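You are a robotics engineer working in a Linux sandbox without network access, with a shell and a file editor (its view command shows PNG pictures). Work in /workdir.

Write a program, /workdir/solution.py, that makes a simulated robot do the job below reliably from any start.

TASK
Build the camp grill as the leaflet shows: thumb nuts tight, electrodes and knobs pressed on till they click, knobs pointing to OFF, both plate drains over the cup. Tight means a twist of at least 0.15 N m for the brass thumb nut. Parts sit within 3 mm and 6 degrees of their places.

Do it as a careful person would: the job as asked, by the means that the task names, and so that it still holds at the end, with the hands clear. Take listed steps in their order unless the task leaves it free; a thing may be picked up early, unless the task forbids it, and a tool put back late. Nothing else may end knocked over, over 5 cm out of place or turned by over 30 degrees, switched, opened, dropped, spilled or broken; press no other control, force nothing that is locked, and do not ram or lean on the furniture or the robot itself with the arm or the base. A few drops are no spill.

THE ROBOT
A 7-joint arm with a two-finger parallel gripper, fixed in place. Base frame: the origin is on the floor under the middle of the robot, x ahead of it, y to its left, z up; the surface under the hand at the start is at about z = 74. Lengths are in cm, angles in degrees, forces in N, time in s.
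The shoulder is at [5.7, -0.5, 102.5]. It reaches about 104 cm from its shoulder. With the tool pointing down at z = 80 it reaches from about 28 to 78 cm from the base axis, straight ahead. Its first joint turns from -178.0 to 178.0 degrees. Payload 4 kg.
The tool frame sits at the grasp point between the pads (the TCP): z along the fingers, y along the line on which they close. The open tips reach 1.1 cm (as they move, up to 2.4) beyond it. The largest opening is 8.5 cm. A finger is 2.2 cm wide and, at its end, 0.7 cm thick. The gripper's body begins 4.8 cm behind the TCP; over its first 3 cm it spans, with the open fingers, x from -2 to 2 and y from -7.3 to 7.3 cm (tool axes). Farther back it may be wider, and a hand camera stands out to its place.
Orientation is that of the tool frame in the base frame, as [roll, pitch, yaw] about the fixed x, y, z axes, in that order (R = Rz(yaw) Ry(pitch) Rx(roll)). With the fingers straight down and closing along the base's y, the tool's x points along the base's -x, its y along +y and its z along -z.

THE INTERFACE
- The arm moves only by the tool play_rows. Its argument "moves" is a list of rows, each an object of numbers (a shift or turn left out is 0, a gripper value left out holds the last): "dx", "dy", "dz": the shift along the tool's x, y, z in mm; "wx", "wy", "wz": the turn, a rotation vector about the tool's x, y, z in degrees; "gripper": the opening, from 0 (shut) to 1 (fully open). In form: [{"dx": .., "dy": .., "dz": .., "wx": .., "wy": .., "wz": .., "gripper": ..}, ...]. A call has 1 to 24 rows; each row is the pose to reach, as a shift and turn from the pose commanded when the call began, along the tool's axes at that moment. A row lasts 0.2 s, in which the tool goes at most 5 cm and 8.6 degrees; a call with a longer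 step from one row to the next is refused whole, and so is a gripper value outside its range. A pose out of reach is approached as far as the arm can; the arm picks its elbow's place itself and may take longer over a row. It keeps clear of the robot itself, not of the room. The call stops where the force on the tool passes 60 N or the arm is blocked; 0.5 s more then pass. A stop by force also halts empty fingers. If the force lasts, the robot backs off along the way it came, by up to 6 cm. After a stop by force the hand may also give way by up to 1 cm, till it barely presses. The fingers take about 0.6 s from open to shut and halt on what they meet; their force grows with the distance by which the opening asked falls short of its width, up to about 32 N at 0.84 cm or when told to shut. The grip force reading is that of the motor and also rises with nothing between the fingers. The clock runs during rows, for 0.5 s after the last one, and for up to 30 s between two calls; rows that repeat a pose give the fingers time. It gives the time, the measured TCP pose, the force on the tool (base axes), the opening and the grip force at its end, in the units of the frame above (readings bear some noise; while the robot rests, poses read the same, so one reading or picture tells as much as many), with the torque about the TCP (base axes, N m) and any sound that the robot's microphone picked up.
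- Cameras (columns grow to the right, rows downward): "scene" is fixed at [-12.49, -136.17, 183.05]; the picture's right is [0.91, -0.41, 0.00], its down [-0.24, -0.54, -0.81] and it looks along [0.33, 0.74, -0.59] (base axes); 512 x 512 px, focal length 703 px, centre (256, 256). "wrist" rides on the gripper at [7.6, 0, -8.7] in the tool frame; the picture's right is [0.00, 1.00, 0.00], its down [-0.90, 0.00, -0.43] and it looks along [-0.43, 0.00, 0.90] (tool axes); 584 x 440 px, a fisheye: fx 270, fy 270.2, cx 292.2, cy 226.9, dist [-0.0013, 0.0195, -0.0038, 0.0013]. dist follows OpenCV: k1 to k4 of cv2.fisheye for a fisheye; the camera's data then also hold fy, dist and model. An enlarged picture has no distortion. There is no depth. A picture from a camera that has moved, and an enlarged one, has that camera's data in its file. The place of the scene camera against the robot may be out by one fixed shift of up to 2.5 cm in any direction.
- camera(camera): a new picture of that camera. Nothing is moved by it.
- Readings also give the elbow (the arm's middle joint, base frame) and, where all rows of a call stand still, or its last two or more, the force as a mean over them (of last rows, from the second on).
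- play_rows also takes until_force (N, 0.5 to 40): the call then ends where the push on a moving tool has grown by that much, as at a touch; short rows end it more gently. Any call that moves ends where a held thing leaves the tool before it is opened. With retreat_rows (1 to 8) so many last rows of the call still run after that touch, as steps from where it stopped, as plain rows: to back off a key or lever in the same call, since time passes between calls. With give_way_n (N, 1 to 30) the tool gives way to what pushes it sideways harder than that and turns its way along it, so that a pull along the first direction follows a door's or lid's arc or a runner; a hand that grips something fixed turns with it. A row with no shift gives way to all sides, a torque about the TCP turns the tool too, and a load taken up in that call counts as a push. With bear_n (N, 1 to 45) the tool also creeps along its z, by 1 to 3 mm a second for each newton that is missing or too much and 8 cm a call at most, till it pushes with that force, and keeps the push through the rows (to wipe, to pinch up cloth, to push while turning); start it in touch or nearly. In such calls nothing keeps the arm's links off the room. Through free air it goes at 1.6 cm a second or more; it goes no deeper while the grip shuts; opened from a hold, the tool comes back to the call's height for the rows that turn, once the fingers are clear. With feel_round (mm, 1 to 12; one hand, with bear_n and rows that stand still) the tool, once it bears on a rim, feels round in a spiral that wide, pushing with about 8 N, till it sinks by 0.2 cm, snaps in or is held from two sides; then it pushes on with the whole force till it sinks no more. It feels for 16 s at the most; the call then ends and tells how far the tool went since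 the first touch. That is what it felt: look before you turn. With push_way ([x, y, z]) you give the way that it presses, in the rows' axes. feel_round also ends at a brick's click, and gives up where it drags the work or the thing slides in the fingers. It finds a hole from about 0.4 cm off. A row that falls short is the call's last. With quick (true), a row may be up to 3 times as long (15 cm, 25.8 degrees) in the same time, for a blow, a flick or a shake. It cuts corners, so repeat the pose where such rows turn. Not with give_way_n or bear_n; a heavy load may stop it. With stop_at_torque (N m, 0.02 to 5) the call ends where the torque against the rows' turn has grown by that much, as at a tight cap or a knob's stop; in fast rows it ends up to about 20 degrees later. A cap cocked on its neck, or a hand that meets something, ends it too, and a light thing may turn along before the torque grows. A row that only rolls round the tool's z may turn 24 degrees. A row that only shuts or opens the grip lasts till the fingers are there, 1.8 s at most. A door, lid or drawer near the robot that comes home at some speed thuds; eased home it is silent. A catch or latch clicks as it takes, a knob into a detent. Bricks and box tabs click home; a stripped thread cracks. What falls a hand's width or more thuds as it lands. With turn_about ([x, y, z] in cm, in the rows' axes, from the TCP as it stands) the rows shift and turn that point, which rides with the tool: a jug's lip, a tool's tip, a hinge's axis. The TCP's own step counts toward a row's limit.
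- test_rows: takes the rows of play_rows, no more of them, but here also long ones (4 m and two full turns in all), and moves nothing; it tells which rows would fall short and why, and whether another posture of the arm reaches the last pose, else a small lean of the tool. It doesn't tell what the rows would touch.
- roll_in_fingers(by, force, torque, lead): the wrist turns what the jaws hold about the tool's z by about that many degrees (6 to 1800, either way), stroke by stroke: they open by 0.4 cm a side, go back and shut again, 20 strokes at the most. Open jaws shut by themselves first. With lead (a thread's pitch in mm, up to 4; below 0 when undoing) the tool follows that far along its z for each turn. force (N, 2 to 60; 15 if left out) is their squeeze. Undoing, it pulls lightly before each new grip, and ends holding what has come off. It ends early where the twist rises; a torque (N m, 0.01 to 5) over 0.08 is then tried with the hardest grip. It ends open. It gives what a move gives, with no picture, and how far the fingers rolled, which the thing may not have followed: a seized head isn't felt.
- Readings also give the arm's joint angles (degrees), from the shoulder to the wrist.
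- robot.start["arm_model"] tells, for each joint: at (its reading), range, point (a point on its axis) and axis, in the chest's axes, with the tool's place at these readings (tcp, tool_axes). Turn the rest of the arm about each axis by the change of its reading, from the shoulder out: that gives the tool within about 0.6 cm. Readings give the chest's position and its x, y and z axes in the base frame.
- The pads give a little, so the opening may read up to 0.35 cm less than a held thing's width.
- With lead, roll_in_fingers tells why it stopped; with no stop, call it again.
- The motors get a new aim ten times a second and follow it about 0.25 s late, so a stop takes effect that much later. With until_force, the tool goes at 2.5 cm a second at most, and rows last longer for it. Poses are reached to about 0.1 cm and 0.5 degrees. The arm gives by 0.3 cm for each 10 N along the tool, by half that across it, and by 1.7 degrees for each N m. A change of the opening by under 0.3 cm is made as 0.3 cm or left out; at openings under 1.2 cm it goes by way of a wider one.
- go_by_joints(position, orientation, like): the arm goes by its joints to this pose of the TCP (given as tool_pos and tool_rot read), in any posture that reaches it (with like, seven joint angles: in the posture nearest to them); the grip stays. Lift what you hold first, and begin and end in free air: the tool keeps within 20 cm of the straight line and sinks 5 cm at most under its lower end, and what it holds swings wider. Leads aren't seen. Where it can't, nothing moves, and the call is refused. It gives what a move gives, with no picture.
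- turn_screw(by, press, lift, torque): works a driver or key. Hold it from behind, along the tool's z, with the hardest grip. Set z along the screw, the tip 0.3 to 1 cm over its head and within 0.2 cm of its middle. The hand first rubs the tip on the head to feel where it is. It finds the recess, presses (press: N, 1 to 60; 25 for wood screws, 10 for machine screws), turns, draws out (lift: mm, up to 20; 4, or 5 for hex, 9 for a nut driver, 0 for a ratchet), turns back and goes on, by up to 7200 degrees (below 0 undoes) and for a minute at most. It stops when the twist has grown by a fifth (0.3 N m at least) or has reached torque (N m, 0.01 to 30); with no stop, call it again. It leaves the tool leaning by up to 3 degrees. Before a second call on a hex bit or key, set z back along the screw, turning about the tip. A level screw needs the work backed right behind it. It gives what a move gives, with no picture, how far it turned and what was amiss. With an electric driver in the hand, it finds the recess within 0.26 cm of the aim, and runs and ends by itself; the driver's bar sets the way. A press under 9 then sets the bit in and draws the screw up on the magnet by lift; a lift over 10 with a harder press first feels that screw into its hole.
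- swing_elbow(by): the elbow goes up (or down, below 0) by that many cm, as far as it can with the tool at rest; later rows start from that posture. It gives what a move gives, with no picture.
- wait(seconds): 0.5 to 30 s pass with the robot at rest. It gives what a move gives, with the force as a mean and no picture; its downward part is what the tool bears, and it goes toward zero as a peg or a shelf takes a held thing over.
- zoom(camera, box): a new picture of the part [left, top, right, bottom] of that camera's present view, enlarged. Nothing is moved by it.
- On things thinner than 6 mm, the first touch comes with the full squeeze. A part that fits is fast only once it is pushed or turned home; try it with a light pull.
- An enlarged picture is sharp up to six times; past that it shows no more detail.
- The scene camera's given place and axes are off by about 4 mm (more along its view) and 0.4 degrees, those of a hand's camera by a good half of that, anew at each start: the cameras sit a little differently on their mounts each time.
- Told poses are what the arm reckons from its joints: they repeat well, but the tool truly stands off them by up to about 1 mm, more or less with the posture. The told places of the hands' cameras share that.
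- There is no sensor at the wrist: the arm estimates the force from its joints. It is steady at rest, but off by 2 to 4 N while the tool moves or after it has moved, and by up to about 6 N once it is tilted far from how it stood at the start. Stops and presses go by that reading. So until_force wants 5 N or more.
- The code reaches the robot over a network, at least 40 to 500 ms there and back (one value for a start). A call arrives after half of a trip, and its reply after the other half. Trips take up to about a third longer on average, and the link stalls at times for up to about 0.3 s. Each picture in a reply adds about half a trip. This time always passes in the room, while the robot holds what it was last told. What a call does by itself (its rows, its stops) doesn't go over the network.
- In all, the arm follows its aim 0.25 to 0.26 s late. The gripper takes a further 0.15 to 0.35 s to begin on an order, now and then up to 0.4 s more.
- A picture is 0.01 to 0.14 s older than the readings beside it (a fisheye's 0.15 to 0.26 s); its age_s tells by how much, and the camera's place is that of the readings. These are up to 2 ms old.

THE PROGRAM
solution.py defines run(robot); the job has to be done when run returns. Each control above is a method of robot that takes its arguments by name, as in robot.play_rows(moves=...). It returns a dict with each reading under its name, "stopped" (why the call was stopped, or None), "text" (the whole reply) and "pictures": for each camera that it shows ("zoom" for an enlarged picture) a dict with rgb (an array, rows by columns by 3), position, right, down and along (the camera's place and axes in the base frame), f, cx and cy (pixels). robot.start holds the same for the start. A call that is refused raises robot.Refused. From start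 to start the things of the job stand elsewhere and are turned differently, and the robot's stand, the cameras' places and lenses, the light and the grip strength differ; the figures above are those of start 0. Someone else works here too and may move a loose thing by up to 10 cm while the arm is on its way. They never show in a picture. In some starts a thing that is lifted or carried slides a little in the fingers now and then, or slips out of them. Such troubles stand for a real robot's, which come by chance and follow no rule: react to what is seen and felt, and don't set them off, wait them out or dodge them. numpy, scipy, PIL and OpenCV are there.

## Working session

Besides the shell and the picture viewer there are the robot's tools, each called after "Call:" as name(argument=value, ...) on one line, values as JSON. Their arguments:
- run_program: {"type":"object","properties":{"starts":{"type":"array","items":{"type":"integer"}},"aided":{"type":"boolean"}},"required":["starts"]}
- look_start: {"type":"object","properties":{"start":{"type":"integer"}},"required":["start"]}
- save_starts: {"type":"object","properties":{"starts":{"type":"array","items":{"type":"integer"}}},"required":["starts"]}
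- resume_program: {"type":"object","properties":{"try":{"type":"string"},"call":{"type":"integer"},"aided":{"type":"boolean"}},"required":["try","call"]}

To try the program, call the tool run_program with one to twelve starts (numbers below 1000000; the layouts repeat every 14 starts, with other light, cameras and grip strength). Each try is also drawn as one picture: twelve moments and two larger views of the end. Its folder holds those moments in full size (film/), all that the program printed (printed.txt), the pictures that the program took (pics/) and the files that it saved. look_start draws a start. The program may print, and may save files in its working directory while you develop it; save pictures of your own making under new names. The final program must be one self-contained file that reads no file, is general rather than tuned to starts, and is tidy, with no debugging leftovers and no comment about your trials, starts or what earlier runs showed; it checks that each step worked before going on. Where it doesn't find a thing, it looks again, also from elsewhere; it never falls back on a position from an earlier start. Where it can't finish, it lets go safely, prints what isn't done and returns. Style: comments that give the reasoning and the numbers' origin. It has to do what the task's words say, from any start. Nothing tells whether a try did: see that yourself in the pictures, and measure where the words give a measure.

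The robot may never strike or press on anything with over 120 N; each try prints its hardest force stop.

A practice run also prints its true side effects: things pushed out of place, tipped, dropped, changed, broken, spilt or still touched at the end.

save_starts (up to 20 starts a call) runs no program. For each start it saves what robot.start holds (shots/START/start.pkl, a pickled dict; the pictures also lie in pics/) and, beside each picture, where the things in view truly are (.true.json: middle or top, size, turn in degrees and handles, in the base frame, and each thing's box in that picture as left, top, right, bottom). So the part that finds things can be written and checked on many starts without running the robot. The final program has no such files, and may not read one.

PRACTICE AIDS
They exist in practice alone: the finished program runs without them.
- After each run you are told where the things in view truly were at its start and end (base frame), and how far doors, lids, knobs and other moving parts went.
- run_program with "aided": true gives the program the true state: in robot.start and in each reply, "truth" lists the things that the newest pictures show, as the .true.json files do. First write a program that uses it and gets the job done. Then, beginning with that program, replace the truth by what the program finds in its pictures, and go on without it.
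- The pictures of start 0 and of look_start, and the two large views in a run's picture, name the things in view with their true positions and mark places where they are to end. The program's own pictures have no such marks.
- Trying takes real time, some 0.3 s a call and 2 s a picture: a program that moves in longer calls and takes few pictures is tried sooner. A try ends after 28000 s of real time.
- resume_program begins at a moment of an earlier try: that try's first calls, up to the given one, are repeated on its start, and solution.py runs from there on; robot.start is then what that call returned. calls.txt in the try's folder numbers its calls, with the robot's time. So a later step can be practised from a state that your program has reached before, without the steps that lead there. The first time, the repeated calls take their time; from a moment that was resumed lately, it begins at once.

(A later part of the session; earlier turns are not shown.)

```bash
cd /workdir && cat src/i_job.py | sed -n 1,330p
```

```text
# ---------------------------------------------------------------- getting about, and looking

def calibrate(shape, T, pictures):
    """Finds the wrist camera's error on its mount, along with the pose of a shape seen with the hand turned several ways."""
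    freedom = np.diag([0.3, 0.3, 0.3, 0, 0, 1])[[0, 1, 2, 5]]
    spread = np.r_[np.ones(4), [0.15] * 3, [0.2] * 3]  # the mount is off by some 2.5 mm and 0.25 degrees in all
    mount, so_far = np.eye(4), np.zeros(10)
    for width in (6, 4, 2.5, 1.6, 1.3, 1.3):
        pivot = apply(T, shape.middle)
        found = [Edges(shape, T, picture, 0.5, 1500) for picture in pictures]
        jacobians = [np.c_[e.motion(pivot) @ freedom.T, -e.motion(e.picture.eye) @ in_axes(e.picture.pose, np.eye(6)).T] for e in found]
        step = settle(found, jacobians, spread, 0 * spread, so_far, (width, width, 0.8 * width, 0.8 * width))
        so_far += step
        T, mount = moved(T, step[:4] @ freedom, pivot), mount @ moved(np.eye(4), step[4:], np.zeros(3))
        for picture in pictures:
            picture.mount = mount
    return T, mount


def around(points, margin):
    """The corners of an upright box round these points."""
    points = np.reshape(points, (-1, 3))
    return np.array(list(itertools.product(*zip(points.min(0) - margin, points.max(0) + margin))))


TABLE = 74.0  # the table's height as told, used until it is measured
WHOLE_TABLE = (-40, -100), (120, 110)
# What a part may be mistaken for from afar: itself with its ends swapped, or a burner on the table for one in its cradle.
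DOUBLES = {'electrode': [turned(np.eye(4), rot(EY, 180), 0.9 * EZ)], 'knob': [flat_pose(0, 0, 0, 180)],
           'burner': [pose(rot(EX, 4 * s), 0.58 * s * EZ) for s in (-1, 1)],
           **{kind: [flat_pose(0, 1.23, 0, 180)] for kind in ('flat plate', 'ribbed plate')}}


class Scout:
    """Moves the hand about the table, with or without a load, and keeps the picture of the world up to date."""

    def __init__(self, robot):
        self.arm = Arm(robot)
        self.model = self.arm.model
        self.world = None
        self.held = self.in_hand = None  # the part in the fingers, and its pose in the tool's frame

    def load(self):
        return np.zeros((0, 3)) if self.held is None else apply(self.in_hand, thing_cloud(self.held.kind))

    def hover(self, T, opening, least=HOVER):
        """The pose over T at which the hand and its load are 1.5 cm clear of all that is below."""
        points = np.r_[WRIST_CLOUD, finger_cloud(round(opening, 1)), self.load()]
        return shifted(T, EZ * max(least, min(14, 1.6 - self.world.relief(self.held).above(apply(T, points), 1.6))))

    def in_reach(self, T):
        """T itself, or else the nearest pose at its height that the arm can take."""
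        outward = towards(heading(T[:3, 3] - self.model.column))
        poses = [shifted(T, by * outward) for by in sorted(range(-12, 7), key=abs)]
        return next((other for other in poses if self.model.ease(other) > 0), T)

    def travel(self, T, opening=None):
        path = route(self.model, self.world.relief(self.held), self.arm.pose, self.in_reach(T), max(self.arm.width, opening or 0), self.load())
        self.arm.follow(path, 1.0 if self.held is None else 0.5, opening)
        self.arm.raise_elbow()

    def rise(self, least):
        """Straight up till the hand is clear, as far as the arm reaches."""
        poses = [between(self.arm.pose, self.hover(self.arm.pose, self.arm.width, least), t) for t in np.linspace(1, 0, 15)]
        self.arm.go(next((T for T in poses if self.model.ease(T) > -5), poses[-1]), 0.4, strict=False)

    def swing(self, polar):
        """A move by the joints, high over all that stands on the table; a wide one is split, as it has to stay near a straight line."""
        here = self.model.polar(self.arm.pose)
        for v in np.linspace(here, polar, int(abs(polar[0] - here[0]) / 70) + 2)[1:]:
            for further in (0, 7, 14):  # with the elbow further ahead there is more room round the robot's own stand
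                try:
                    self.arm.reset(self.model.from_polar(v + (0, further, 0, 0, 0, 0)))
                    break
                except self.arm.robot.Refused:
                    log('refused', v, further, sys.exc_info()[1])
                    continue

    def stand_by(self):
        """To a high pose with the elbow well ahead; with the elbow over the shoulder, rows of poses can wind the first joint to its stop."""
        self.swing([self.model.polar(self.arm.pose)[0], 48, TABLE + 30, 0, 0, 0])

    def locate(self, thing, T, pictures, freedom, pivot=None):
        """Fits a thing to fresh pictures, minding that the hand and the things near it hide some of it."""
        if self.held:
            self.held.pose = self.arm.pose @ self.in_hand
        others = [(other.shape, other.pose, 0.03) for other in self.world.things
                  if other not in thing.parts and np.linalg.norm((other.middle - T[:3, 3])[:2]) < 15 + other.shape.radius]
        for picture in pictures:
            picture.blockers[1:] = others
        return fit(thing.shape, T, pictures, freedom, pivot)

    def locate_widening(self, thing, T, pictures, freedoms, pivot=None, good=0.45):
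        """Tries the wider of two freedoms only where the narrow one fits poorly; in a good fit half or more of the edges show."""
        narrow = self.locate(thing, T, pictures, freedoms[0], pivot)
        wide = self.locate(thing, T, pictures, freedoms[1], pivot) if narrow[1] < good else narrow
        return wide if wide[1] > narrow[1] + 0.05 else narrow

    def pictures_of(self, thing):
        """A close picture from where the hand is. A guard is edge on from there, so a second one is taken from its side."""
        pictures = [self.arm.look(around(thing.corners, 1.5 if 'plate' in thing.kind else 0.8))]
        if 'guard' in thing.kind:
            side = thing.pose[:3, 1] * np.sign(thing.pose[:2, 1] @ (self.model.column - thing.middle)[:2])
            self.travel(self.hover(shifted(self.arm.pose, 7 * side * [1, 1, 0]), self.arm.width, 0))
            pictures.append(self.arm.look(around(thing.corners, 0.8)))
        return pictures

    def sweep(self, middle):
        """Eight pictures in a fan round this bearing, by turns of the near and of the far half of the table."""
        pictures = []
        for i, bearing in enumerate(np.linspace(-63, 63, 8) * (1 if self.model.polar(self.arm.pose)[0] < middle else -1)):
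            self.swing([middle + bearing, *((38, TABLE + 33, 0, 0), (52, TABLE + 33, 0, -25))[i % 2], 0])
            pictures.append(self.arm.look())
        return pictures

    def survey(self):
        """Finds the box, calibrates the camera on it, and lists the kit."""
        arm, start = self.arm, self.arm.robot.start
        pictures = [Picture(data) for data in start['pictures'].values()]
        first = Overview(pictures, *WHOLE_TABLE, TABLE, wood_colour(pictures[:1])).candidates('box', 1)
        here = self.model.polar(arm.pose)
        middle = heading(first[0][1][:3, 3] - self.model.column) if first else here[0]
        self.swing([here[0], 42, TABLE + 36, 0, 0, 70 * np.sign(start['joint angles'][6])])
        pictures = []
        for bearing in (middle, middle + 27, middle - 27):
            pictures += self.sweep(bearing)
            wood = wood_colour(pictures)
            score, box = (recognise(Overview(pictures, *WHOLE_TABLE, TABLE, wood), 'box', 1) or [(0, None)])[0]
            if score > LIKELY['box']:
                break
        else:
            raise Trouble('the fire box is not to be seen')
        box.pose = fit(box.shape, box.pose, best_views(pictures, box, 4), np.diag([0.4, 0.4, 0.8, 0, 0, 1])[[0, 1, 2, 5]])[0]
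        self.calibrate(box)
        for picture in pictures:
            picture.mount = arm.mount
        overview = Overview(pictures, *WHOLE_TABLE, box.pose[2, 3], wood)
        self.world = World(box, wood, overview)
        self.world.take_stock(overview)
        self.stand_by()

    def calibrate(self, box):
        arm, middle, pictures = self.arm, apply(box.pose, (0, 0, 5)), []
        bearing = heading(middle - self.model.column)
        for turn, lean in ((-120, 0), (0, -25), (120, 0), (0, 0)):
            R = rot(EZ, bearing) @ rot(EY, lean) @ hand_down(turn)
            eye = middle - (36 if lean else 33) * R @ rot(EY, -12) @ EZ  # 12 degrees off the tool's axis is the middle of the free view
            self.swing(self.model.polar(pose(R, eye - R @ arm.camera[:3, 3])))
            pictures.append(arm.look(box.corners))
        box.pose = fit(box.shape, box.pose, pictures, on_table(0.3, 1))[0]
        box.pose, arm.mount = calibrate(box.shape, box.pose, pictures)
        # The pads stand about 1 mm off the told pose, and it is they that have to meet the parts.
        arm.grip(3.0)
        pads = pads_shape(arm.width)
        picture = arm.look(apply(arm.pose, pads.corners))
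        picture.blockers = []
        T, shown = fit(pads, arm.pose, [picture], np.diag([0.2, 0.2, 0.2, 0, 0, 0])[:3], keep=lambda p: (p[:, 0] > 0.6) | (abs(p[:, 1]) < 1.75))
        if shown > 0.3:
            arm.offset, arm.aim = inv(arm.told) @ T, T
        log('mount', arm.mount[:3, 3], rotvec(arm.mount), 'pads', arm.offset[:3, 3], shown, 'box', box.pose[:3, 3], heading(box.pose[:3, 0]))

    def views(self, point, span):
        """Three pictures of all within `span` of a point: from over it and from either side, and the closer the smaller the span."""
        bearing, reach = self.model.polar(pose(hand_down(0), point))[:2]
        radius, pictures = np.clip(reach - 7, 28, 62), []
        for side in (-1, 0, 1):
            T = self.model.from_polar([bearing + side * np.degrees((4 + 0.4 * span) / (radius + 7)), radius, point[2] + 5 + 0.9 * span, 0,
                                       -np.clip(1.2 * (reach - radius), 0, 40), 0])
            self.travel(self.hover(T, FULL_OPENING, 0), FULL_OPENING)
            pictures.append(self.arm.look(np.concatenate([circle(*point[:2], point[2] + z, span) for z in (-1, 2)])))
        return pictures

    def examine(self, thing, span=1.5):
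        """Finds how a part lies that may lie any way, from three close pictures; if it is not there, it is struck off."""
        world = self.world
        pictures = self.views(thing.middle, thing.shape.radius + span)
        world.lose(thing)
        evidence, seen = (search(thing.kind, pictures, world, thing.middle, span, thing.pose) or [(0, thing)])[0]
        log('examine', thing.kind, evidence, seen.middle, seen.middle - thing.middle, 'tilt', angle(seen.pose[:3, 2], EZ))
        # A part scores 0.3 or more, even half hidden, and clutter about 0.1; where a look or a grab came to nothing, more is asked.
        if evidence < 0.2 + 0.06 * world.doubt(seen):
            world.misses.append(thing.middle)
            raise Trouble(f'the {thing.kind} is not where it was')
        thing.pose = steadied(seen)
        world.things.append(thing)

    def look_round(self, kind, point):
        """The likeliest few places of a part within about 15 cm of a point."""
        point, likely = np.r_[point[:2], self.world.level + 1], []
        for evidence, thing in search(kind, self.views(point, 17), self.world, point, 15):
            log('wide', kind, point[:2], evidence, thing.middle)
            if evidence > 0.15 + 0.1 * self.world.doubt(thing) and all(np.linalg.norm(thing.middle - other.middle) > 2 for other in likely):
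                likely.append(thing)
        return likely[:3]

    def look_over(self, kind, aside):
        """Takes stock of the whole table again, from other places than before; returns what is new of a kind."""
        world, known = self.world, self.world.all(kind)
        self.travel(self.model.from_polar([self.model.polar(self.arm.pose)[0], 46, TABLE + 33, 0, 0, 0]), FULL_OPENING)
        pictures = self.sweep(heading(world.box.middle - self.model.column) + aside)
        self.stand_by()
        world.take_stock(Overview(pictures, *WHOLE_TABLE, world.level, world.wood))
        new = [thing for thing in world.all(kind) if thing not in known]
        world.things = [thing for thing in world.things if thing not in new]
        return new

    def muster(self, kind):
        """Hunts while a part of this kind is missing: patch by patch, ever further from where it was lost, and twice over the whole table."""
        world = self.world
        patches = [world.lost.get(kind, world.box.middle)]
        distances = np.linalg.norm((world.bare - patches[0])[:, :2], axis=1)
        for i in np.argsort(distances) if world.lacks(kind) else ():
            if np.linalg.norm((patches - world.bare[i])[:, :2], axis=1).min() > min(24, 10 + distances[i] / 4):
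                patches.append(world.bare[i])
        looks = [(self.look_round, patch) for patch in patches]
        for look, where in looks[:1] + [(self.look_over, 9)] + looks[1:8] + [(self.look_over, -9)] + looks[8:]:
            for thing in (self.attempt(look, kind, where) or []) if world.lacks(kind) else ():
                if world.lacks(kind):
                    thing.fallen, thing.mishaps = True, world.doubt(thing)
                    world.things.append(thing)
                    self.attempt(self.examine, thing)
        if world.lacks(kind):
            raise Trouble(f'a {kind} is not to be found')

    def attempt(self, look, *arguments):
        """Takes a look that may come to nothing."""
        try:
            return look(*arguments)
        except (Trouble, self.arm.robot.Refused):
            log('no luck', sys.exc_info()[1])
            return None

    def find_box(self):
        box = self.world.box
        pictures = self.views(box.middle, 22)
        for score, seen in recognise(Overview(pictures, box.middle - 32, box.middle + 32, self.world.level, self.world.wood), 'box', 1):
            log('box again', score, (seen.pose - box.pose)[:3, 3])
            if score > LIKELY['box']:
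                self.world.shift(box, fit(self.world.assembly(box).shape, seen.pose, pictures, on_table(0.4, 2))[0])

    def inspect(self, thing):
        """Looks closely at a thing where it is thought to rest, and corrects its pose."""
        world, pictures = self.world, self.pictures_of(thing)
        freedom, starts = thing.freedom(0.35, 10 if thing.shape.radius < 3 else 2), [thing.pose]
        if thing.middle[2] < world.level + 1.8:
            doubles = [thing.pose @ T for T in DOUBLES.get(thing.kind, ())]
            starts += [T for T in doubles if 0.5 < apply(T, thing.shape.middle)[2] - world.level < 1.8]
        elif thing.kind in PEGS:
            freedom = np.r_[freedom, [(0, 0, 0.2, 0, 0, 0)]]
        fits = [self.locate(thing, T, pictures, freedom) for T in starts]
        # A plate's outline is nearly the same both ways round, so its drain lip has to decide.
        signs = [signs_shown(Thing(thing.kind, T), coloured(pictures, world.wood)) if 'plate' in thing.kind else 1 for T, _ in fits]
        T, shown = fits[np.argmax(np.multiply(signs, [shown for _, shown in fits]))]
        log('fits', [shown for _, shown in fits], signs)
        log('inspect', thing.kind, (T - thing.pose)[:3, 3], rotvec(T @ inv(thing.pose)), shown)
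        # A thing that has been found again in the same place is there, however faint its edges.
        if shown < (0.22 if world.doubt(thing) else 0.35):
            world.misses.append(thing.middle)
            raise Trouble(f'the {thing.kind} is not where it was')
        thing.pose = T
        # Wood on wood hardly shows from afar; but a burner that lies high tells where its cradle is, but for which of two notches.
        if thing.kind == 'burner' and 1.2 < thing.middle[2] - world.level < 1.8 and not world.all('cradle'):
            cradle = Thing('cradle', flat_pose(*T[:2, 3], world.level, heading(T[:3, 0])))
            fits = [self.locate(cradle, cradle.pose @ flat_pose(x, -1.66, 0), pictures, on_table(0.15, 0.5)) for x in (-2.5, 2.5)]
            log('cradle', [(T[:2, 3], shown) for T, shown in fits])
            cradle.pose = max(fits, key=lambda x: x[1])[0]
            world.things.append(cradle)

    def sight(self, base, local, picture):
        """Measures the box or the block round a place on it, with the arm as it stands now; returns where that place is."""
        place = base.pose @ local
        spreads = (0.15, 0.15, 0.05, 0, 0, 0.15 if base.kind == 'box' else 1.5), (0.7, 0.7, 0.05, 0, 0, 2.5)
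        narrow, wide = (np.diag(x)[[0, 1, 2, 5]] for x in spreads)
        # With so many parallel edges, even a wrong fit may reach 0.55.
        T, shown = self.locate_widening(self.world.assembly(base), base.pose, [picture], [narrow, wide], place[:3, 3], 0.65)
        log('sight', (T @ local - place)[:3, 3], rotvec(inv(base.pose) @ T)[2], shown)
        if shown < 0.22:
            self.world.misses.append(base.middle)
            raise Trouble(f'the {base.kind} is not where it was')
        if not near(T @ local, place, 0.3, 1):  # more than the arm's own errors: it has been pushed
            self.world.shift(base, T)
        # The parts have some play in the box, so the last word is with its own edges.
        fine, shown = self.locate(base, T, [picture], 0.5 * narrow, place[:3, 3])
        log('  fine', (fine @ local - T @ local)[:3, 3], shown)
        return fine @ local


# ---------------------------------------------------------------- the job

# For each part: how far over its place it first meets the box, and the most by which it may stand proud once it is in.
# Nuts rest on their thread, and electrodes and knobs on their catch; each limit lies half way to the lowest wrong landing.
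# A guard that has entered its clips may be askew in the fingers, and rights itself once it is let go.
SEATING = {'burner': (1.6, 0.35), 'nut': (1.2, 0.95), 'electrode': (1.3, 0.6), 'tent': (0.6, 0.3), 'knob': (1.4, 0.85), 'cup': (2.1, 0.6),
           'flat plate': (0.8, 0.4), 'ribbed plate': (0.8, 0.4), 'back guard': (2.0, 1.6), 'side guard': (2.0, 1.6)}
# The fits have about 1 mm of play a side, so aims 1.2 mm apart cannot all miss.
NUDGES = [(0, 0)] * 2 + [tuple(r * towards(a)[:2]) for r, turns in ((0.12, (90, 270, 0, 180)), (0.22, range(45, 405, 45))) for a in turns]
PEGS = ('nut', 'electrode', 'knob')
PITCH = 0.08  # of the studs' M5 thread
TRIES = 10
# How far a part may be turned in the fingers about the tool's axes (degrees): the pads fix two of the turns of most.
TWIST = {'burner': (1, 3, 0.7), 'nut': (1, 3, 6), 'flat plate': (4, 2, 0.5), 'ribbed plate': (4, 2, 0.5),
         'back guard': (0.4, 0.7, 0.4), 'side guard': (0.4, 0.7, 0.4)}


class Job(Scout):
    def __init__(self, robot):
        super().__init__(robot)
        self.move = None  # the move under way
        self.target = None  # the part that it is for
        self.way_back = None  # the move that returns the rack to where it stood
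        self.sag = 0.0

    # ---- taking

    def close_on(self, thing, grasp, aside=np.zeros(3)):
        """Comes down round a thing, or else to one side of it and then in, and grips it."""
        arm, T = self.arm, thing.pose @ grasp.pose
        self.travel(self.hover(shifted(T, aside), FULL_OPENING, HOVER - aside[2]), grasp.gap)
        # A heavy plate needs the whole height of its wall, and a guard's edge is only 3 mm high: there the pads go on till they touch.
        deeper, way = 0.5 * ('plate' in thing.kind or grasp.width > 7), unit(-aside) if aside.any() else -EZ
        short = arm.touch(shifted(T, aside)) if aside.any() else 0
        if short < 0.3:
            short = arm.touch(shifted(T, deeper * way)) - deeper
        log('down', short, (arm.pose - T)[:3, 3])
        if short > 0.3:
            raise Trouble(f'the fingers met something on their way to the {thing.kind}')
        missed_by = (inv(arm.pose) @ T)[:3, 3] * (1, 0, grasp.width < 7)
        arm.grip(0)
```

```bash
cd /workdir && cat src/i_job.py | sed -n 331,650p; cat src/z_run.py
```

```text
        log('width', arm.width, arm.reply['gripper_force'])
        if abs(arm.width - grasp.width) > min(0.2 + 0.1 * grasp.width, 0.45, 0.7 * grasp.width if arm.width < grasp.width else 1):
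            self.world.misses += [thing.middle] * (arm.width < 0.1)
            raise Trouble(f'the fingers missed the {thing.kind}')
        arm.holding, self.held, self.in_hand, self.sag = arm.width, thing, shifted(inv(grasp.pose), missed_by), 0.0

    def take(self, thing, goal):
        """Picks a thing up for the first move toward its goal."""
        seen_from = None
        for _ in range(3):
            moves = plan(self.world, self.model, thing, goal)[1]
            if not moves:
                raise Trouble(f'the hand cannot get at the {thing.kind}')
            self.move, thing.pose = moves[0], moves[0].start
            T = thing.pose @ self.move.grasp.pose
            if seen_from is not None and near(T, seen_from, 2, 20):
                break
            log('take', thing.kind, [GRASPS[thing.kind].index(m.grasp) for m in moves], self.model.polar(T), '->', self.model.polar(self.move.end @ self.move.grasp.pose))
            self.travel(self.hover(T, FULL_OPENING), FULL_OPENING)
            seen_from = T
            self.inspect(thing)
        self.close_on(thing, self.move.grasp)

    def take_fallen(self, thing, goal):
        """Picks up a part that may lie any way; one that the hand cannot get round is first drawn into the open."""
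        stroke = np.zeros(3)
        for _ in range(4):
            self.examine(thing, 1.5 + np.linalg.norm(stroke) / 2)
            moves = plan(self.world, self.model, thing, goal)[1] or righting(self.world, self.model, thing)
            if moves:
                self.move, thing.pose = moves[0], moves[0].start
                T = thing.pose @ self.move.grasp.pose
                log('take fallen', thing.kind, type(self.move.grasp).__name__, self.move.grasp.width, self.model.polar(T), '->', self.model.polar(self.move.end @ self.move.grasp.pose), 'tilt', angle(self.move.end[:3, 2], EZ))
                return self.close_on(thing, self.move.grasp, -RUN_UP * T[:3, 2])
            T, stroke = shove(self.world, self.model, thing)
            log('shove', self.model.polar(T), stroke)
            self.travel(self.hover(T, 0.0, 4), 0.0)
            self.arm.touch(shifted(T, -EZ), 6, 0.3)
            self.arm.drag(stroke)
            log('shoved', (self.arm.pose - T)[:3, 3], brief(self.arm))
            thing.pose, thing.mishaps = shifted(thing.pose, stroke / 2), thing.mishaps + 1
            self.rise(4)
        raise Trouble(f'the hand cannot get at the {thing.kind}')

    def lift(self):
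        """Lifts the held part clear; returns False if it does not give to a light pull."""
        heavy = 'plate' in self.held.kind  # a plate weighs 5 N
        start = self.arm.aim
        if self.arm.touch(shifted(start, 1.5 * EZ), 14 if heavy else 8, 0.4) > 0.6:
            self.arm.touch(start)
            return False
        self.rise(1.5)
        if heavy:
            self.weigh_up(self.arm.look(self.held_points()))
            self.rise(0)
        return True

    # ---- bringing

    def held_points(self):
        return apply(self.arm.pose @ self.in_hand, self.held.shape.corners)

    def weigh_up(self, picture, deeper=0.015):
        """Measures how the held part sits in the fingers: it may have slid along the pads, or turned between them."""
        thing, arm = self.held, self.arm
        pinch = np.array([0, 0, tip(arm.holding) - 0.8])
        if 'plate' in thing.kind:
            # A plate sags till its wall, 1.55 cm of which is in the grip, has wedged the pads apart.
            sag = np.degrees(max(0, arm.width - arm.holding) / 1.45)
            side = np.sign(apply(self.in_hand, thing.shape.middle)[1])
            self.in_hand, self.sag = turned(self.in_hand, rot(EX, side * (sag - self.sag)), pinch), sag
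        # One picture tells depth only by size, to about 1 mm; the height at which the part was taken is better known.
        twist, lean = np.array(TWIST.get(thing.kind, (1, 3, 0.7))), np.hypot(*(self.move.start @ self.move.grasp.pose)[:2, 2])
        spreads = [0.2, 0.04, deeper + 0.1 * lean, *twist], [0.6, 0.08, 0.4, *3 * twist]
        T, shown = self.locate_widening(thing, arm.pose @ self.in_hand, [picture], [in_axes(arm.pose, np.diag(x)) for x in spreads],
                                        apply(arm.pose, pinch))
        log('in hand', apply(inv(arm.pose) @ T @ inv(self.in_hand), pinch) - pinch, rotvec(inv(arm.pose) @ T @ inv(self.in_hand)), shown, self.sag)
        if shown > 0.25:
            self.in_hand = inv(arm.pose) @ T

    def tool_for(self, place, above=0.0):
        return shifted(place @ inv(self.in_hand), above * EZ)

    def let_go(self, aside=np.zeros(3)):
        arm, thing = self.arm, self.held
        thing.pose, self.held = arm.pose @ self.in_hand, None
        arm.grip(arm.width + self.move.grasp.gap - self.move.grasp.width)
        if aside.any():
            arm.go(shifted(arm.pose, aside), 0.2)
        self.rise(4)

    def seat(self, place, base):
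        """Lowers the held part into its place; where it lands on a rim, it measures again and tries a little to one side."""
        arm, kind = self.arm, self.held.kind
        (entry, proud), local = SEATING[kind], inv(base.pose) @ place
        # Right over its slot, a guard would hide the clips.
        outward = 2.5 * (kind in GUARDS) * place[:3, 1] * np.sign(place[:2, 1] @ (place[:2, 3] - base.middle[:2]))
        for attempt, nudge in enumerate(NUDGES):
            arm.touch(shifted(self.tool_for(place, entry + 0.8), outward), 8)
            picture = arm.look(around(np.r_[self.held_points(), apply(place, self.held.shape.corners)], 1.5))
            self.weigh_up(picture, 0.1 if attempt else 0.015)
            place = self.sight(base, local, picture)
            aim = place @ flat_pose(*nudge, 0)
            arm.go(self.tool_for(aim, entry + 0.5), 0.2)
            log('aim', nudge, (arm.pose - self.tool_for(aim))[:3, 3], rotvec(arm.pose @ inv(self.tool_for(aim))))
            arm.clicked = False
            height = arm.touch(self.tool_for(aim, -0.5), 5, 0.25) - 0.5
            log('landed', height, (arm.pose - self.tool_for(aim))[:2, 3], brief(arm))
            # A small part is held right over its hole, so it stands the push with which the hand feels round for that.
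            if kind in PEGS and proud < height < entry + 0.35:
                arm.play([arm.aim] * 2, bear_n=9, feel_round=3, push_way=(-arm.aim[2, :3]).tolist())
                log('felt', (arm.pose - self.tool_for(aim))[:3, 3], brief(arm), arm.reply['text'].splitlines()[-1])
                height = (arm.pose - self.tool_for(aim))[2, 3]
                aim = shifted(aim, (arm.pose - self.tool_for(aim))[:3, 3] * (1, 1, 0))
            if height < proud and (height > -0.35 or base.kind == 'block'):
                return aim
            arm.go(shifted(arm.aim, (entry + 0.5 - height) * EZ), 0.2)
        raise Trouble(f'the {kind} does not go into its place')

    def press_home(self):
        """Presses ever harder till the catch is heard; push fits take up to 30 N."""
        arm = self.arm
        for force in (10, 15, 21, 30):
            if not arm.clicked:
                start = arm.aim
                if not arm.push(shifted(start, -1.6 * EZ), force, 0.12):
                    arm.go(start, 0.1)
                log('press', force, brief(arm))
        return arm.clicked

    def screw_on(self):
        """Runs the nut down in half turns till it is tight."""
        arm, nut = self.arm, self.held
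        nut.pose, self.held = arm.pose @ self.in_hand, None
        centred = pose(hand_down(heading(arm.pose[:3, 0])), nut.pose[:3, 3] + (tip(2.1) + 0.95) * EZ)
        rolled = total = 0.0

        def roll(by, lead=0.0, **options):
            # Faster than 11 degrees a row, the last joint lags and the elbow swings out to make up for it.
            nonlocal rolled
            turns = np.linspace(0, by, int(abs(by) / 11) + 2)[1:]
            rows = [arm.aim @ flat_pose(0, 0, lead * turn / 360, turn) for turn in turns]
            goal = centred @ flat_pose(0, 0, PITCH * total / 360, rolled + by)
            stopped = arm.play(rows + [goal] * 2 * (lead == 0), **options)['stopped']
            rolled += by + wrap(heading((inv(goal) @ arm.pose)[:3, 0]))
            return stopped

        def resists():
            # The twist reading is too rough for 0.15 N m. But the lobes wedge the pads apart only from 0.25 N m on,
            # even in a weak grip, and that shows plainly in the opening.
            widths = [arm.width]
            while len(widths) < 4 or (len(widths) < 9 and np.ptp(widths[-4:]) > 0.04):
                roll(8, PITCH)
                widths.append(arm.width)
                log('probe', brief(arm))
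                if widths[-1] > min(widths) + 0.1:
                    return True
            return False

        while total < 3600:  # the thread has six turns
            arm.grip(3.2)
            roll(-60 * round((rolled + 75) / 60))  # back by whole lobes
            arm.grip(0)
            before = rolled
            stopped = roll(180, PITCH, stop_at_torque=0.25)
            log('stroke', total + rolled - before, brief(arm), arm.reply['joint angles'][2], (arm.pose - centred)[:3, 3])
            if (stopped or total > 1700) and resists():
                log('tight', total + rolled - before)
                arm.grip(3.2)
                self.rise(4)
                return True
            total += rolled - before
            nut.pose[2, 3] = arm.pose[2, 3] - tip(2.1) - 0.95
        raise Trouble('the nut does not get tight')

    def bring(self):
        """Carries the held part to the end of its move and sets it down there, still holding it."""
        arm, (_, _, place, base) = self.arm, self.move
        self.travel(self.hover(self.tool_for(place), arm.width, 4))
        if base is None:
            arm.touch(self.tool_for(place, 1.2))
            self.weigh_up(arm.look(around(self.held_points(), 0.8)))
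            arm.go(self.tool_for(place, 1.0), 0.2)
            arm.touch(self.tool_for(place, -0.15), 5, 0.25)
        else:
            self.move = self.move._replace(end=self.seat(place, base))

    def sits(self, thing, local):
        """Checks by eye that a part that was let go has stayed in its place."""
        self.travel(self.hover(self.arm.pose, FULL_OPENING, 0), FULL_OPENING)
        pictures = self.pictures_of(thing)
        goal = self.sight(self.world.box, local, pictures[-1])
        spread = np.diag([0.2, 0.2, 0.25, 3, 3, 2])
        T, shown = self.locate_widening(thing, goal, pictures, [spread, 3 * spread])
        thing.pose = self.world.box.pose @ local @ inv(goal) @ T
        log('check', thing.kind, (inv(goal) @ T)[:3, 3], rotvec(inv(goal) @ T), shown)
        if shown < 0.22:
            raise Trouble(f'the {thing.kind} has not stayed in its place')
        # A guard is seen less exactly; but it is either down in both clips, or 2 cm higher at one end at least.
        return near(goal, T, *((0.6, 7) if thing.kind in GUARDS else (0.33, 5)))

    def fit_part(self, thing, place):
        """Brings a part to its place in the grill, in as many moves as that takes, and fastens it."""
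        world = self.world
        for _ in range(8):
            goal = world.box.pose @ place
            (self.take_fallen if thing.fallen else self.take)(thing, goal)
            local = inv(world.box.pose) @ self.move.end
            # A part that is on its stud, socket or stem from an earlier try may be fast there already.
            fast = not self.lift()
            if not fast:
                self.bring()
            elif thing.kind not in PEGS or np.linalg.norm((thing.pose - goal)[:3, 3]) > 1.2:
                self.let_go()
                raise Trouble(f'the {thing.kind} is stuck')
            elif thing.kind == 'knob':  # it has left OFF, and its stem with it
                self.arm.go(self.tool_for(self.move.end), 0.1)
            end, base = self.move[2:]
            if base is world.box and thing.kind == 'nut':
                done = self.screw_on()
            else:
                done = fast or base is world.box and (thing.kind not in PEGS or self.press_home())
                self.let_go(-RUN_UP * self.arm.pose[:3, 2] * (thing.fallen and base is None))
            thing.pose = shifted(end, (base.pose[2, 3] + BLOCK_TOP - end[2, 3]) * EZ) if base and base.kind == 'block' else end
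            thing.fallen &= base is None
            if done and (thing.kind in ('nut', 'electrode') or self.sits(thing, local)):
                thing.placed = True
                return
        raise Trouble(f'the {thing.kind} will not stay in its place')

    # ---- the guards' rack

    def slide(self, rack, move):
        """Drags the rack over the table by a cheek, with the guards that stand in it."""
        self.move, rack.pose = move, move.start
        self.travel(self.hover(rack.pose @ move.grasp.pose, FULL_OPENING), FULL_OPENING)
        self.inspect(rack)
        self.way_back = self.way_back or Move(move.grasp, None, rack.pose, None)
        start, back = rack.pose, -0.8 * rack.pose[:3, 1]  # the fingers come down short of the guard, which leans
        self.close_on(rack, move.grasp, back)
        short = self.arm.touch(self.tool_for(move.end, 0.15), 15)
        log('slid', short, brief(self.arm))
        self.let_go(back)
        end, rack.pose = rack.pose, start
        self.world.shift(rack, flat_pose(*end[:2, 3], self.world.level, heading(end[:3, 0])))
        if short > 1.5:
            raise Trouble('the rack met something on its way')

    def return_rack(self):
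        rack, (grasp, _, home, _) = self.world.all('rack')[0], self.way_back
        self.slide(rack, Move(grasp, min((rack.pose @ T for T in HALF_TURNS), key=lambda T: angle(T[:3, 0], home[:3, 0])), home, None))

    # ---- the steps, and what to do when one goes wrong

    def free_hand(self):
        """Returns a held part to where it was taken from, or else lowers it onto what is below; then backs off."""
        arm = self.arm
        if arm.holding and self.held:
            try:
                self.move = self.move._replace(end=self.move.start, base=None)
                self.lift()
                self.bring()
            except (Trouble, arm.robot.Refused):
                if arm.holding:
                    arm.touch(shifted(arm.pose, (self.world.level - self.held_points()[:, 2].min()) * EZ))
        if self.held and arm.holding:
            self.let_go()
        elif self.held:
            self.held.pose = arm.pose @ self.in_hand
            if self.held.kind in KIT:
                self.world.lose(self.held)
            self.held = None
        arm.grip(max(arm.width + 0.9, 2.2))
        self.rise(HOVER)
        if abs(arm.reply['joint angles'][2]) > 50:
            self.rise(TABLE + 30 - arm.pose[2, 3])
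            self.stand_by()

    def persist(self, kinds, action, *arguments):
        """Carries out an action on parts of these kinds; after a mishap it frees the hand, looks again and starts afresh."""
        world = self.world
        for tries_left in reversed(range(TRIES)):
            for kind in kinds:
                self.muster(kind)
            self.target, doubt = None, world.doubt(world.box)
            try:
                return action(*arguments)
            except (Trouble, self.arm.robot.Refused):
                log('TROUBLE', sys.exc_info()[1], brief(self.arm))
                if not tries_left:
                    raise
                self.attempt(self.free_hand)
                if self.target:
                    self.target.fallen, self.target.mishaps = True, self.target.mishaps + 1
                if world.doubt(world.box) > doubt:
                    self.attempt(self.find_box)

    def fill_one(self, places):
        """Fits a part to one of these places, and strikes that off."""
        world = self.world
        pairs = pair_up(world, self.model, places)
        # A guard can only be drawn out straight up, so a rack beyond that reach is slid nearer.
        if any(cost >= 99 and thing in world.racked() for cost, thing, _ in pairs) and not any(thing.fallen for _, thing, _ in pairs):
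            rack = world.all('rack')[0]
            self.slide(rack, nearer_place(world, self.model, rack, world.racked()))
            pairs = pair_up(world, self.model, places)

        def rank(pair):
            # A fallen part may be in the way. Else the easiest goes first and makes room for its neighbour; but only the first plate
            # has both side walls free, and the long guard is best carried while the others are not yet up.
            cost, thing, _ = pair
            return not thing.fallen, cost >= 99, thing.kind != 'back guard', -cost if 'plate' in thing.kind else cost

        _, self.target, i = min(pairs, key=rank)
        self.fit_part(self.target, places[i][1])
        del places[i]


def run(robot):
    job, open_places = Job(robot), {step: list(places) for step, places in STEPS.items()}
    try:
        job.survey()
        for places in open_places.values():
            while places:
                job.persist(dict(places), job.fill_one, places)
        if job.way_back:
            job.persist((), job.return_rack)
        job.rise(12)
        print('The grill is built.')
    except (Trouble, robot.Refused) as trouble:
        print(f'Stopped, as {trouble}. Not done:', '; '.join(step for step, places in open_places.items() if places) or 'rack put back')
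        if job.world:
            job.attempt(job.free_hand)
```

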